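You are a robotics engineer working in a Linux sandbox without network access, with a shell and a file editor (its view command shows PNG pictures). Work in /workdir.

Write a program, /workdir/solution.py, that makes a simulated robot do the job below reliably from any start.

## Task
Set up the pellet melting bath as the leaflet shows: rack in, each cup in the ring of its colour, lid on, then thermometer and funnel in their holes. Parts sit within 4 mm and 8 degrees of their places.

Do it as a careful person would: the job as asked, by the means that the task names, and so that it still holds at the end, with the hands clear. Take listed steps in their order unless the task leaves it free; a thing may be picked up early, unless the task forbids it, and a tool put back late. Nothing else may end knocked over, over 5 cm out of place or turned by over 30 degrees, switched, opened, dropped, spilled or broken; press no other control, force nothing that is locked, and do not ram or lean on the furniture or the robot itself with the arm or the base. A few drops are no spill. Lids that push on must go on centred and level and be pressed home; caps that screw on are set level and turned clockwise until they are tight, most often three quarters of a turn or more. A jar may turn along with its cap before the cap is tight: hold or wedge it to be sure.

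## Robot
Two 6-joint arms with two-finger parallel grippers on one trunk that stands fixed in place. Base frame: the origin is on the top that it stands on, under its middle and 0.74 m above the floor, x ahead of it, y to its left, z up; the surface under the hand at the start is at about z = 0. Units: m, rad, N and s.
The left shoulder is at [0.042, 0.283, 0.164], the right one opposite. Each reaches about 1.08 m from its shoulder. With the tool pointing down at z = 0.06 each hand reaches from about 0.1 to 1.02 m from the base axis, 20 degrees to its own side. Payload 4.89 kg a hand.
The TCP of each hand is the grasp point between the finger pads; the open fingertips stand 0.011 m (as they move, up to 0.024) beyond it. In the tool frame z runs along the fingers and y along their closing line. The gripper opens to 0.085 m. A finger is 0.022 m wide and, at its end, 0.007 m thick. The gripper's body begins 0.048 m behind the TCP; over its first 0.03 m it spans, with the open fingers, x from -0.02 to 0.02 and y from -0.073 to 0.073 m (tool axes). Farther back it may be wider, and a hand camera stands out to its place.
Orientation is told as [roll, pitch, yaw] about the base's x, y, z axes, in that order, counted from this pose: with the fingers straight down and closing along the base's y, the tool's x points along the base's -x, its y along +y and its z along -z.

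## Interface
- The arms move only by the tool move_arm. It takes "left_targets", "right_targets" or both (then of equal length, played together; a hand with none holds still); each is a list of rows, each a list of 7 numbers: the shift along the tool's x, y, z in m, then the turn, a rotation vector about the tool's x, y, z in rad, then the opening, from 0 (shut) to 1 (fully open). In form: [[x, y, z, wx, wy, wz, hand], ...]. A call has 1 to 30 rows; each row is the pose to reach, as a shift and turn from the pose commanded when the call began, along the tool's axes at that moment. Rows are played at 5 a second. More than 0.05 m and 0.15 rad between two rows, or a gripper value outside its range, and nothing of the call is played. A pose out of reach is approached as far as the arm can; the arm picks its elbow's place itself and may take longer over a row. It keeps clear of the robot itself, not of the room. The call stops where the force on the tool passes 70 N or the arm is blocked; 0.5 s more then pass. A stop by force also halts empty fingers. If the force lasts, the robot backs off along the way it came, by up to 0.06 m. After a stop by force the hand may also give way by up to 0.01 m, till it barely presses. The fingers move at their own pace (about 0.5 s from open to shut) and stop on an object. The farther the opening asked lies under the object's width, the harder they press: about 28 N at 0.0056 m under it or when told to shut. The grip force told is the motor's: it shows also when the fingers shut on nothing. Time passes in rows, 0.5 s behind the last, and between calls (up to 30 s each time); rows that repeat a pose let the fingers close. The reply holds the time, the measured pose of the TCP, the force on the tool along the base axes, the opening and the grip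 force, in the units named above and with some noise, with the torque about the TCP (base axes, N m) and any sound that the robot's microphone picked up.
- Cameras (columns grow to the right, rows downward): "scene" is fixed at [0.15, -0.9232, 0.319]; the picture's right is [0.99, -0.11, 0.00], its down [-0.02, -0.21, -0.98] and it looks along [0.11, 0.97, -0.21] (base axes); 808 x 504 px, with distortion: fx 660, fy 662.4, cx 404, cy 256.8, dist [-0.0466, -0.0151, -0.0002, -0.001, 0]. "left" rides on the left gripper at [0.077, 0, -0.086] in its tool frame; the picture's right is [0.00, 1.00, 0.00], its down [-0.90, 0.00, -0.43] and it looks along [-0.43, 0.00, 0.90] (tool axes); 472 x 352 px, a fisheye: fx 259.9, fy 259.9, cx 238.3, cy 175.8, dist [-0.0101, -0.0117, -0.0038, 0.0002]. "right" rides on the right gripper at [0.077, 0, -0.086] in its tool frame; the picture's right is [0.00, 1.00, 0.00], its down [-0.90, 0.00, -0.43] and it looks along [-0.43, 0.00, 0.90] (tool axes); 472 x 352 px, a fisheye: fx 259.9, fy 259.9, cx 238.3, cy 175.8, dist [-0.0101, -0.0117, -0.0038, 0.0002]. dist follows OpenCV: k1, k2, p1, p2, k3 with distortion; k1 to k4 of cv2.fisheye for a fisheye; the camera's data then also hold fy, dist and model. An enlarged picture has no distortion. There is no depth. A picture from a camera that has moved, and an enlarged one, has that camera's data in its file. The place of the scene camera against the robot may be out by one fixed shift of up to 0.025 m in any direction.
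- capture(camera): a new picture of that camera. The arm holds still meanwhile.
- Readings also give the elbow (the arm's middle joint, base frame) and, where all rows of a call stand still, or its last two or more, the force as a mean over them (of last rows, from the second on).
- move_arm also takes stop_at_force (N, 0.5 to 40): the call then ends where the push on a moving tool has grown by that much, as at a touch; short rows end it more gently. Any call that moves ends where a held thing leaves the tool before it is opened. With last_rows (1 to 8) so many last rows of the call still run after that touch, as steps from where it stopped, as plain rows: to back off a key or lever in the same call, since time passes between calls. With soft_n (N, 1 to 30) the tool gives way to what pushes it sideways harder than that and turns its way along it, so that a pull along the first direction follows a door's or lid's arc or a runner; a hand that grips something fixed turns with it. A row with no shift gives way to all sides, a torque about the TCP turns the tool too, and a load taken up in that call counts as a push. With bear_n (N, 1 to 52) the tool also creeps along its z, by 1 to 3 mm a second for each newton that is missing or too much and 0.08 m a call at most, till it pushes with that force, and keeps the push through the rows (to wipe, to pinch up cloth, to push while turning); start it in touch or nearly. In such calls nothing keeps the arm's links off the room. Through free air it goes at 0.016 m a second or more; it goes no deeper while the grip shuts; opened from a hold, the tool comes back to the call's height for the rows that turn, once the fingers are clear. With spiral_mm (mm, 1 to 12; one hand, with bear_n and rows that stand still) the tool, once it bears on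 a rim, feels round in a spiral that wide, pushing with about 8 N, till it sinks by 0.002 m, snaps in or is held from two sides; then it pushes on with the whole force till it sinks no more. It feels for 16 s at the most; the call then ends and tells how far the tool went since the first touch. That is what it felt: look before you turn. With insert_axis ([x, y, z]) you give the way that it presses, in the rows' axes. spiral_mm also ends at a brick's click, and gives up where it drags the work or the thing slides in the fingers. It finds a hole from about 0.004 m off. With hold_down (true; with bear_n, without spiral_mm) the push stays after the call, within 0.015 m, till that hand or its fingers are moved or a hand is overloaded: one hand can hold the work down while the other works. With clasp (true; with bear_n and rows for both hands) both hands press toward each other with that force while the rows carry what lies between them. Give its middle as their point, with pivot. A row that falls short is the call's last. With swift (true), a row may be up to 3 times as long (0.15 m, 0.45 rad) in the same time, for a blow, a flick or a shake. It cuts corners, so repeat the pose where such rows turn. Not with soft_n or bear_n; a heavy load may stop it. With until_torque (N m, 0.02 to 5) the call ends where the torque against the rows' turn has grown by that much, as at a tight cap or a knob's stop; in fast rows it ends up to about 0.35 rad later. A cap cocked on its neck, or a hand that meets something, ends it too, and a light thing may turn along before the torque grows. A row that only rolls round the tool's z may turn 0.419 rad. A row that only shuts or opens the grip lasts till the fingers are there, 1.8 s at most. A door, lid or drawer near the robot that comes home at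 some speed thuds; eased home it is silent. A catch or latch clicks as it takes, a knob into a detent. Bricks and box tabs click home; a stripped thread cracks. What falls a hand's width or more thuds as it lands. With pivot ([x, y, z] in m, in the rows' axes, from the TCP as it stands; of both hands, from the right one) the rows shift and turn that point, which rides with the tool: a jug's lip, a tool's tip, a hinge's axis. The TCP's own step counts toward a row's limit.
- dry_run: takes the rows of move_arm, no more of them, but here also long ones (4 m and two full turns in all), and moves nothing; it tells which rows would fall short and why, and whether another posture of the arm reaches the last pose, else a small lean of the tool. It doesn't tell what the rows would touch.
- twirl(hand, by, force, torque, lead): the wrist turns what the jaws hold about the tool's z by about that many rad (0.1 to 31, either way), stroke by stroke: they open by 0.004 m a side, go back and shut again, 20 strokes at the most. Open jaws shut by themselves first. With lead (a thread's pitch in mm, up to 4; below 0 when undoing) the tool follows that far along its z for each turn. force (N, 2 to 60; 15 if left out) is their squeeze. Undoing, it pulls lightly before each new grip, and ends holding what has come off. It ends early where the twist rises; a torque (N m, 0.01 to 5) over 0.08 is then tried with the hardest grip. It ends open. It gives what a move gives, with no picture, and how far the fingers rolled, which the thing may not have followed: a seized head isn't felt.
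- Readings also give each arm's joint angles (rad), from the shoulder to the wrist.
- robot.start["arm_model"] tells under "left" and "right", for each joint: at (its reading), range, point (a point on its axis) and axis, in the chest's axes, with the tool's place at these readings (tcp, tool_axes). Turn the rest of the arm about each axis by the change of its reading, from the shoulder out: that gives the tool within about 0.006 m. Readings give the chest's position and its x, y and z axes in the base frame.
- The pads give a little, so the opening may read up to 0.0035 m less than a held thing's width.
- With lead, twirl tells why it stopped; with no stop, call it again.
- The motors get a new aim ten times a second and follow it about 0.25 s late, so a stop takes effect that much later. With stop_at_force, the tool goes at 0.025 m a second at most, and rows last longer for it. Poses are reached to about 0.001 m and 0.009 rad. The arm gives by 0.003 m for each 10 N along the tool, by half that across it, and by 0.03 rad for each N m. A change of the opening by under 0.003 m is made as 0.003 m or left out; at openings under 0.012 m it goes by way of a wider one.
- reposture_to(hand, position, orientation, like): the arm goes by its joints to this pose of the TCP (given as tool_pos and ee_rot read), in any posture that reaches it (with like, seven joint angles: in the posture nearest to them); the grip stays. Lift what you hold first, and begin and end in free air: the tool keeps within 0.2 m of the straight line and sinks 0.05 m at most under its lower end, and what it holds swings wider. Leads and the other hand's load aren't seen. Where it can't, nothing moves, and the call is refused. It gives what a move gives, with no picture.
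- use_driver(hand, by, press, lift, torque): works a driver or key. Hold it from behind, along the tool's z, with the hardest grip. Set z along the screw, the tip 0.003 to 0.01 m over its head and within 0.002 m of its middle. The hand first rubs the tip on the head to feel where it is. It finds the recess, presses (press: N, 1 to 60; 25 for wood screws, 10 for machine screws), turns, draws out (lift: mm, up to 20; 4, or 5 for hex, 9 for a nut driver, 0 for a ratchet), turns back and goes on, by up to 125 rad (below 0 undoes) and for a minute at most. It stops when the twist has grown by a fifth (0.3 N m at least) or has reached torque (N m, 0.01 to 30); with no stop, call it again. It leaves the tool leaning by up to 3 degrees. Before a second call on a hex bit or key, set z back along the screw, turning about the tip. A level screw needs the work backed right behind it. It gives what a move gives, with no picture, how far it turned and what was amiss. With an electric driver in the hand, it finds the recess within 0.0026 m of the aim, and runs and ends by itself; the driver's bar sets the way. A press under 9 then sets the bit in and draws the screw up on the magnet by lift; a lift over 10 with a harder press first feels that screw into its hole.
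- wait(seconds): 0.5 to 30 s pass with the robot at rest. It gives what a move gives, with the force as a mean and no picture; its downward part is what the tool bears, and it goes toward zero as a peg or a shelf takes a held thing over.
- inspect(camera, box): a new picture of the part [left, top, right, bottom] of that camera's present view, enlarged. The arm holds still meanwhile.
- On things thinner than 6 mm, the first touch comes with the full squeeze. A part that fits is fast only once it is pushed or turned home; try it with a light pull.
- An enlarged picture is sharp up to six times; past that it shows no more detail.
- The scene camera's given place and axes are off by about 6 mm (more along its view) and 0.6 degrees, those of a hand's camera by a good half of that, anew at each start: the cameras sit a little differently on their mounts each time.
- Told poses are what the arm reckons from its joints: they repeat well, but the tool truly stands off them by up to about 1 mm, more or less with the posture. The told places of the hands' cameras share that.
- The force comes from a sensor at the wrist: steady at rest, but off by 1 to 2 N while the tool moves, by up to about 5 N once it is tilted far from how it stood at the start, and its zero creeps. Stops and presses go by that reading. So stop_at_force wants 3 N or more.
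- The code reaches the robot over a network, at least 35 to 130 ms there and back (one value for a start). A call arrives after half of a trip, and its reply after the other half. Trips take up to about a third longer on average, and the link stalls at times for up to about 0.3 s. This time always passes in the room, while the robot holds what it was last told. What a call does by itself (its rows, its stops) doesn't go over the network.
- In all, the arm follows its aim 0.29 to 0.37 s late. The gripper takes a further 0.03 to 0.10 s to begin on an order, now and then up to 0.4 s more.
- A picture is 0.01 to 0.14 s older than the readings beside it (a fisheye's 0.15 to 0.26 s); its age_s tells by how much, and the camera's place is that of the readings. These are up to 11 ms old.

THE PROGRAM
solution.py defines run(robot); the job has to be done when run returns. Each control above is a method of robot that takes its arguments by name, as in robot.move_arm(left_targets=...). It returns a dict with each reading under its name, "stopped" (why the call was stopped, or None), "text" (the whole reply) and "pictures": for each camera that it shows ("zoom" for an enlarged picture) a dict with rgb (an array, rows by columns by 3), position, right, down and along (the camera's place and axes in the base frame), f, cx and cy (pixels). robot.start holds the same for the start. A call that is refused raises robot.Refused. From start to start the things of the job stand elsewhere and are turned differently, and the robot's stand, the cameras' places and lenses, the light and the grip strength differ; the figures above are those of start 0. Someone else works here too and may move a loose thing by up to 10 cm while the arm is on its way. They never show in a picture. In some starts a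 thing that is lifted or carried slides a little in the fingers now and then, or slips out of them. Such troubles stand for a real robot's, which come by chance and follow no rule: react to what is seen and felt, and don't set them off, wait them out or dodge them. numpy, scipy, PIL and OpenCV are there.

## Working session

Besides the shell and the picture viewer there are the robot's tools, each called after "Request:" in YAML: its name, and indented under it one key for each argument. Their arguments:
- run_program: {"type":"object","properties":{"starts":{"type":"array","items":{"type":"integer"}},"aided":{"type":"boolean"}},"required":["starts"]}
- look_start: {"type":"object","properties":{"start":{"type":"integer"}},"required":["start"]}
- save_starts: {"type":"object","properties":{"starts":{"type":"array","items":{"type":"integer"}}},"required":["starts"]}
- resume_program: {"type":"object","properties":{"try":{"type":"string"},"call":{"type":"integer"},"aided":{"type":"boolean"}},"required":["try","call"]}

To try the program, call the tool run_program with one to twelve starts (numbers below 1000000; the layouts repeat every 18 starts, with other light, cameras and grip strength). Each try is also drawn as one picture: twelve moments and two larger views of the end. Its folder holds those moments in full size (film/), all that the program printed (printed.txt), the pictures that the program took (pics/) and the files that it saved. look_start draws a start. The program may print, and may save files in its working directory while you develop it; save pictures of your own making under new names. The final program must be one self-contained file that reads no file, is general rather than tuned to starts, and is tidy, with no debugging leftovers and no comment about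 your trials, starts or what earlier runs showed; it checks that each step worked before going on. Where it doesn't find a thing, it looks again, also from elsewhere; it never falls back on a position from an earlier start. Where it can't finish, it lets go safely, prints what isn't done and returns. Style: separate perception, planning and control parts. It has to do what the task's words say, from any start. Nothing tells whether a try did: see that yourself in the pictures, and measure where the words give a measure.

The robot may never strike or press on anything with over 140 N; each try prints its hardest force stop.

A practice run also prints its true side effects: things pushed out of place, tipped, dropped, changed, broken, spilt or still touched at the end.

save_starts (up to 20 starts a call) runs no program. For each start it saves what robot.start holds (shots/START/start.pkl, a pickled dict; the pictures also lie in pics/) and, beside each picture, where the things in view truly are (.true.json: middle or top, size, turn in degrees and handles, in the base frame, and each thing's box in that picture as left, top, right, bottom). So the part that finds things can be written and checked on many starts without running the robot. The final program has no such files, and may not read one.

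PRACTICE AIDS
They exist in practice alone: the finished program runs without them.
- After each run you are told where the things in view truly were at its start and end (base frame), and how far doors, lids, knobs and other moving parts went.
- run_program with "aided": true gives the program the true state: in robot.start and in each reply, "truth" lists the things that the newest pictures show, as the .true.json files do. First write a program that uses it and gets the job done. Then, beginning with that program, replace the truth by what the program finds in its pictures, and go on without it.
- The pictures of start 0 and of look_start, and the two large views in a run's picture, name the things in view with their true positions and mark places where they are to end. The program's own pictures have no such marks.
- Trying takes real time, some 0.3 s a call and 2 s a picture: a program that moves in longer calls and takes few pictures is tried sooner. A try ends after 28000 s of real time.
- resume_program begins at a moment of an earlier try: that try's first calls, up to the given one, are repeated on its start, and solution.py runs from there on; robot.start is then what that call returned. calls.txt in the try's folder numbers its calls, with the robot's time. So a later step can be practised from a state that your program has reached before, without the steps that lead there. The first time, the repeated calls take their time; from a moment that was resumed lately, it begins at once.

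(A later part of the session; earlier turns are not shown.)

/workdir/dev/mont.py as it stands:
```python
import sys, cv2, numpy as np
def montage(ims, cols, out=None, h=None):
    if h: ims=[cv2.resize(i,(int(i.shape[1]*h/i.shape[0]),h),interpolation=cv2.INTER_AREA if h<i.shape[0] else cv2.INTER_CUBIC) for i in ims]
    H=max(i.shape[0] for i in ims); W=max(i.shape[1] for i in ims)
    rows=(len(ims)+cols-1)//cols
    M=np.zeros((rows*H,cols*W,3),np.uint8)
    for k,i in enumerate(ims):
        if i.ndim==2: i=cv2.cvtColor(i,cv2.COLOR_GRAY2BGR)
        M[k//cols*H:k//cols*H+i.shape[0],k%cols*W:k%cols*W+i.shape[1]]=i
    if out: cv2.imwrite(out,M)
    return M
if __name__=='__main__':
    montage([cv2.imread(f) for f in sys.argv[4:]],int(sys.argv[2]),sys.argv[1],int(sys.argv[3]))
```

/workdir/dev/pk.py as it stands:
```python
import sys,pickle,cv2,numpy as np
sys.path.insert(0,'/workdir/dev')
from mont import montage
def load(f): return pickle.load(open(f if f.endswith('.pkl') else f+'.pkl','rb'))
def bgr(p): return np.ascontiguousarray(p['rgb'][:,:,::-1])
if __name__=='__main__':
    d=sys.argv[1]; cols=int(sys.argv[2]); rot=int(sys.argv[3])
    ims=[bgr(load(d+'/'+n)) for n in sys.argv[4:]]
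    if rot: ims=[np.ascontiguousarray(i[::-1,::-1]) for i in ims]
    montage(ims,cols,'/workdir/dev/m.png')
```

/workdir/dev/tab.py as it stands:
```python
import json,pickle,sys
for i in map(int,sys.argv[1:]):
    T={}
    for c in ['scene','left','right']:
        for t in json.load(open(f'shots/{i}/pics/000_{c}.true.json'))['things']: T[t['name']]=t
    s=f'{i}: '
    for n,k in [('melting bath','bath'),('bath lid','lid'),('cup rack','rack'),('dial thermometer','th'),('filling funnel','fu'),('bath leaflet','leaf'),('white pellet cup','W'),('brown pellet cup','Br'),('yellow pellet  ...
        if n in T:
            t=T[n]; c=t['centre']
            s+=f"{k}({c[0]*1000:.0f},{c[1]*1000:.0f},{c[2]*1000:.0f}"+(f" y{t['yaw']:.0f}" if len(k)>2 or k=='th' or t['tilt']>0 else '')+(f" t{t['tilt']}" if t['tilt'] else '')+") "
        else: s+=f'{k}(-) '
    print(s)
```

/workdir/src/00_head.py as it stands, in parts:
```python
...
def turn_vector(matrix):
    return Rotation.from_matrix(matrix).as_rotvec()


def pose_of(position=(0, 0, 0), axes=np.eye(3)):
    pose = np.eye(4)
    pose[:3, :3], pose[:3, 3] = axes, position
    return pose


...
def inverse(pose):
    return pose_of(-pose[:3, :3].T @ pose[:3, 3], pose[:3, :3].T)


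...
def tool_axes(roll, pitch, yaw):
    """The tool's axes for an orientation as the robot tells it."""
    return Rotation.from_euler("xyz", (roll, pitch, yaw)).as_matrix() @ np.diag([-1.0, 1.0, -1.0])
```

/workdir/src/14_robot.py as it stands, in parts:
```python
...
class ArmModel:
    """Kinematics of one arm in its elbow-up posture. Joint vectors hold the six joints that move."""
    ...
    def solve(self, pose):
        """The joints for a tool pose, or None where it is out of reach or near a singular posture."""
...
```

View /workdir/start0/pics/000_scene.png

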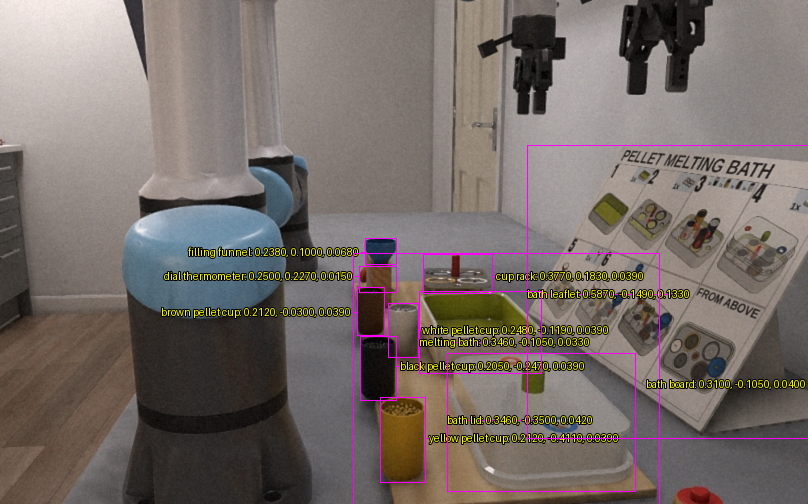

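```bash
cd /workdir && python dev/tab.py 0 1 2 3 4 5 6 7 8 9 10 11 12 13 14 15 16 17
```

```text
0: bath(346,-105,33 y-90) lid(346,-350,42 y-90) rack(377,183,39 y81 t3) th(250,227,15 y4 t85) fu(238,100,68) leaf(587,-149,133 y-84) W(248,-119,39) Br(212,-30,39) Y(212,-411,39) K(205,-247,39) 
1: bath(346,-5,33 y-90) lid(371,-216,42 y-178) rack(395,240,43 y-105) th(207,317,15 y-180 t85) fu(238,200,68) leaf(601,53,133 y-90) W(226,-196,39) Br(217,66,39) Y(453,-18,30) K(229,-276,39) 
2: bath(346,-105,33 y-90) lid(346,-350,42 y-90) rack(393,163,39 y94 t6) th(202,224,15 y170 t85) fu(238,100,68) leaf(599,-113,133 y-92) W(242,-428,39) Br(203,-176,39) Y(211,-254,39) K(452,-165,30) 
3: bath(-) lid(346,-350,42 y-90) rack(350,130,43 y-90) th(285,247,16 y-66 t73) fu(238,100,68) leaf(534,-91,133 y-91) W(233,-438,39) Br(206,-22,39) Y(211,-97,39) K(230,-305,39) 
4: bath(296,-105,33 y-90) lid(296,-350,42 y-90) rack(324,227,39 y-17 t6) th(188,195,62 y-90) fu(188,100,68) leaf(503,-203,133 y-92) W(175,-380,39) Br(159,3,39) Y(154,-251,39) K(173,-314,39) 
5: bath(346,-105,33 y-90) lid(346,-350,42 y-90) rack(378,182,39 y49 t3) th(208,229,15 y-166 t85) fu(238,100,68) leaf(616,-154,133 y-91) W(217,-400,39) Br(234,-92,39) Y(223,-253,39) K(235,-190,39) 
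6: bath(346,-55,33 y-90) lid(346,-300,42 y-90) rack(350,180,43 y-90) th(286,311,15 y-59 t85) fu(238,150,68) leaf(545,-135,133 y-92) W(204,-376,39) Br(202,-2,39) Y(235,-215,39) K(224,-109,39) 
7: bath(346,-205,33 y-90) lid(346,-450,42 y-90) rack(379,19,43 y-54) th(200,137,15 y135 t85) fu(238,0,68) leaf(591,-210,133 y-90) W(215,-389,39) Br(215,-85,39) Y(219,-194,39) K(159,-279,19 y90 t90) 
8: bath(296,-55,33 y-90) lid(296,-300,42 y-90) rack(339,114,39 y0 t3) th(201,287,17 y32 t75) fu(188,150,68) leaf(560,-24,133 y-91) W(155,-337,39) Br(162,53,39) Y(190,-147,39) K(180,-78,39) 
9: bath(346,-105,33 y-90) lid(346,-350,42 y-90) rack(376,181,43 y89) th(-) fu(238,100,68) leaf(603,-12,133 y-89) W(231,-440,39) Br(203,22,39) Y(207,-88,39) K(205,-193,39) 
10: bath(346,-105,33 y-90) lid(346,-350,42 y-90) rack(358,206,39 y-107 t3) th(205,171,47 y155 t15) fu(238,100,68) leaf(582,-99,133 y-93) W(235,-340,39) Br(237,-38,39) Y(235,-265,39) K(235,-160,39) 
11: bath(346,-5,33 y-90) lid(346,-250,42 y-90) rack(350,230,43 y-90) th(437,241,30 y151 t54) fu(238,200,68) leaf(556,-75,133 y-83) W(237,18,39) Br(246,139,39) Y(201,-81,39) K(206,-313,39) 
12: bath(346,-105,33 y-90) lid(346,-350,42 y-90) rack(394,92,39 y-172 t3) th(213,215,15 y-64 t85) fu(238,100,68) leaf(605,-90,133 y-90) W(201,-62,39) Br(219,1,39) Y(208,-316,39) K(458,-276,30) 
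13: bath(346,-5,33 y-90) lid(398,-272,41 y105 t5) rack(393,285,39 y130 t6) th(203,288,47 y145 t15) fu(238,200,68) leaf(608,0,133 y-89) W(219,-265,39) Br(227,138,39) Y(265,-186,39) K(211,34,39) 
14: bath(346,-55,33 y-90) lid(346,-300,42 y-90) rack(384,170,43 y-46) th(212,290,16 y109 t73) fu(238,150,68) leaf(616,-53,133 y-91) W(205,-290,39) Br(457,3,30) Y(232,-391,39) K(232,-27,39) 
15: bath(346,-105,33 y-90) lid(346,-350,42 y-90) rack(356,244,39 y-106 t3) th(220,249,15 y84 t85) fu(238,100,68) leaf(571,-152,133 y-85) W(238,-418,39) Br(207,-97,39) Y(208,-345,39) K(219,-277,39) 
16: bath(346,-105,33 y-90) lid(346,-350,42 y-90) rack(398,202,39 y158 t3) th(211,198,20 y-179 t79) fu(238,100,68) leaf(604,-123,133 y-90) W(205,-383,39) Br(455,-217,30) Y(235,-150,39) K(206,-74,39) 
17: bath(346,-105,33 y-90) lid(346,-350,42 y-90) rack(388,134,39 y-176 t3) th(324,229,15 y166 t85) fu(238,100,68) leaf(566,-178,133 y-99) W(235,-340,39) Br(278,33,39) Y(223,-248,39) K(222,-131,39) 
```

```bash
cd /workdir && python dev/pk.py runs/007_start11 2 0 S_R0 S_R1 S_L0 S_L1 && cp dev/m.png /tmp/a.png && python dev/pk.py runs/008_start21 3 0 Lheld Lheldz Rgrip Rgrip2 Lth4 Lrack0 && cp dev/m.png /tmp/b.png; cat runs/008_start21/calls.txt | head -20; ls runs/008_start21/pics | head
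```

```text
1 1.5 s move_arm
2 3.1 s move_arm
3 5.0 s move_arm
4 7.4 s move_arm
5 7.5 s capture
6 7.5 s inspect
7 7.6 s inspect
8 10.0 s move_arm
9 10.0 s capture
10 10.1 s inspect
11 10.2 s inspect
12 12.8 s move_arm
13 12.8 s capture
14 12.9 s inspect
15 16.9 s move_arm
16 16.9 s capture
17 17.0 s inspect
18 17.1 s inspect
19 19.3 s move_arm
20 19.3 s capture
000_left.json
000_left.png
000_right.json
000_right.png
000_scene.json
000_scene.png
006_right.json
006_right.png
007_zoom.json
007_zoom.png
```

View /tmp/a.png

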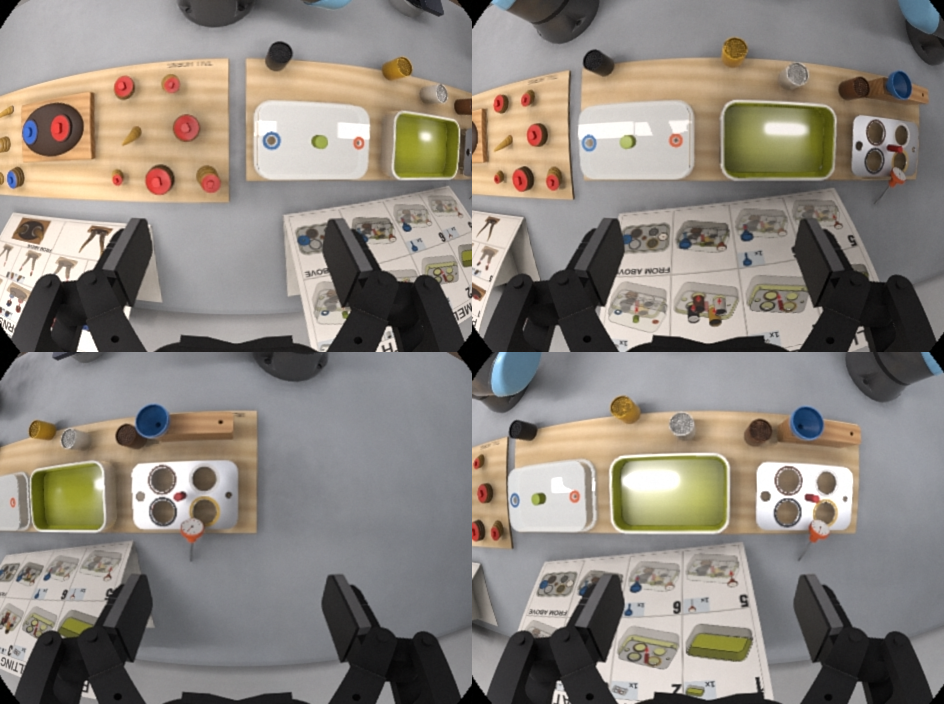

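View /tmp/b.png

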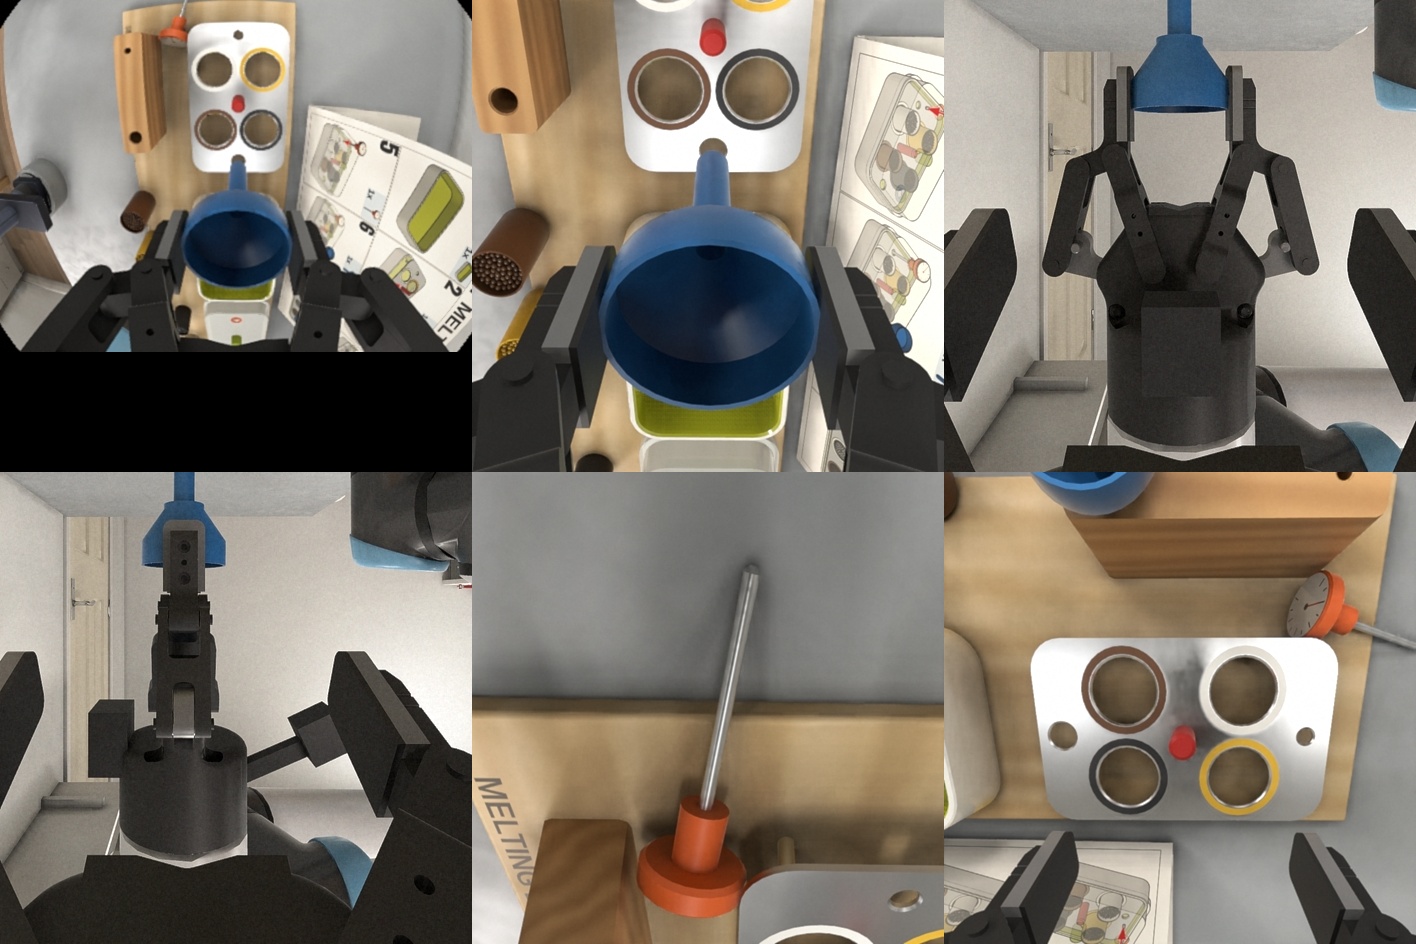

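```bash
cd /workdir && df -h . | tail -1 && cat > /tmp/c.py <<'E'
exec(open('/workdir/dev/lib.py').read())
for i in (0,1,2,7,19,30):
    s=pickle.load(open(f'shots/{i}/start.pkl','rb'))
    for h in HANDS:
        p=s['pictures'][h]; T=pose_of(s[h+'_tool_pos'],tool_axes(*s[h+'_ee_rot']))
        C=inverse(T)@pose_of(p['position'],np.stack([p[k] for k in('right','down','along')],1))
        A=ArmModel(s['arm_model'][h],s['chest position']); q=np.delete(s[h+'_joint angles'],2)
        print(i,h,C[:3,3]/MM,turn_vector(C[:3,:3]@CAMERA_IN_TOOL[:3,:3].T)/DEG,p['f'],p['rgb'].shape,A.base,A.side,np.round(A.solve(T)-q,3),s[h+'_tool_pos'])
print([k for k in s]); print(A.limits)
E
python /tmp/c.py
```

```text
/dev/vda        252G  1.7G   80G   3% /
0 left [ 76.4   0.6 -86.6] [ 0.07  0.02 -0.  ] 259.9 (352, 472, 3) [0.06 0.42 0.16] -1.0 [-0.  0. -0.  0. -0. -0.] [0.5144, 0.2242, 0.3232]
0 right [ 77.   -1.1 -85.4] [ 0.07 -0.   -0.02] 259.9 (352, 472, 3) [ 0.06 -0.42  0.16] 1.0 [-0.  0. -0.  0. -0. -0.] [0.5211, -0.2081, 0.3462]
1 left [ 76.25   0.68 -86.5 ] [-0.06  0.01  0.07] 259.9 (352, 472, 3) [0.06 0.42 0.16] -1.0 [-0. -0.  0. -0. -0. -0.] [0.4394, 0.3482, 0.3596]
1 right [ 76.9   -0.95 -85.3 ] [-0.03 -0.    0.16] 259.9 (352, 472, 3) [ 0.06 -0.42  0.16] 1.0 [ 0.  0.  0. -0. -0.  0.] [0.5588, -0.0509, 0.2817]
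2 left [ 76.2   0.9 -86.6] [0.02 0.12 0.06] 259.9 (352, 472, 3) [0.06 0.42 0.16] -1.0 [ 0.  0. -0. -0. -0.  0.] [0.5334, 0.1741, 0.3013]
2 right [ 77.2  -1.1 -85.6] [-0.03  0.11  0.07] 259.9 (352, 472, 3) [ 0.06 -0.42  0.16] 1.0 [-0.  0.  0.  0. -0. -0.] [0.5623, -0.226, 0.2758]
7 left [ 76.3   0.6 -86.6] [0.07 0.08 0.  ] 259.9 (352, 472, 3) [0.06 0.42 0.16] -1.0 [-0. -0. -0.  0. -0. -0.] [0.5608, 0.0222, 0.2668]
7 right [ 76.97  -1.6  -85.15] [0.02 0.05 0.01] 259.9 (352, 472, 3) [ 0.06 -0.42  0.16] 1.0 [ 0.  0. -0. -0.  0.  0.] [0.4504, -0.3334, 0.2656]
19 left [ 76.1    0.45 -86.5 ] [-0.04  0.04 -0.07] 259.9 (352, 472, 3) [0.06 0.42 0.16] -1.0 [ 0. -0.  0.  0. -0. -0.] [0.6183, 0.4654, 0.3077]
19 right [ 77.2  -1.1 -85.4] [ 0.    0.05 -0.03] 259.9 (352, 472, 3) [ 0.06 -0.42  0.16] 1.0 [-0. -0.  0.  0. -0.  0.] [0.5461, -0.1289, 0.3613]
30 left [ 76.33   0.6  -86.85] [-0.08  0.07  0.02] 259.9 (352, 472, 3) [0.06 0.42 0.16] -1.0 [-0. -0.  0.  0. -0. -0.] [0.5408, 0.1501, 0.3607]
30 right [ 76.9  -1.1 -85.5] [-0.08  0.05 -0.02] 259.9 (352, 472, 3) [ 0.06 -0.42  0.16] 1.0 [ 0.  0.  0.  0. -0.  0.] [0.5199, -0.3132, 0.3568]
['stopped', 'text', 'time_s', 'left_tool_pos', 'left_ee_rot', 'left_contact_force', 'left_wrist_torque', 'left_gripper_width', 'left_grasp_force', 'left_joint angles', 'left_elbow', 'right_tool_pos', 'right_ee_rot', 'right_contact_force', 'right_wrist_torque', 'right_gripper_width', 'right_grasp_force', 'right_joint angles', 'right_elbow', 'chest position', 'chest axes', 'pictures', 'arm_model']
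[[-2.91  2.91]
 [-1.6   1.89]
 [ 0.09  2.8 ]
 [-1.09  4.7 ]
 [-2.91  2.91]
 [-2.99  2.99]]
```

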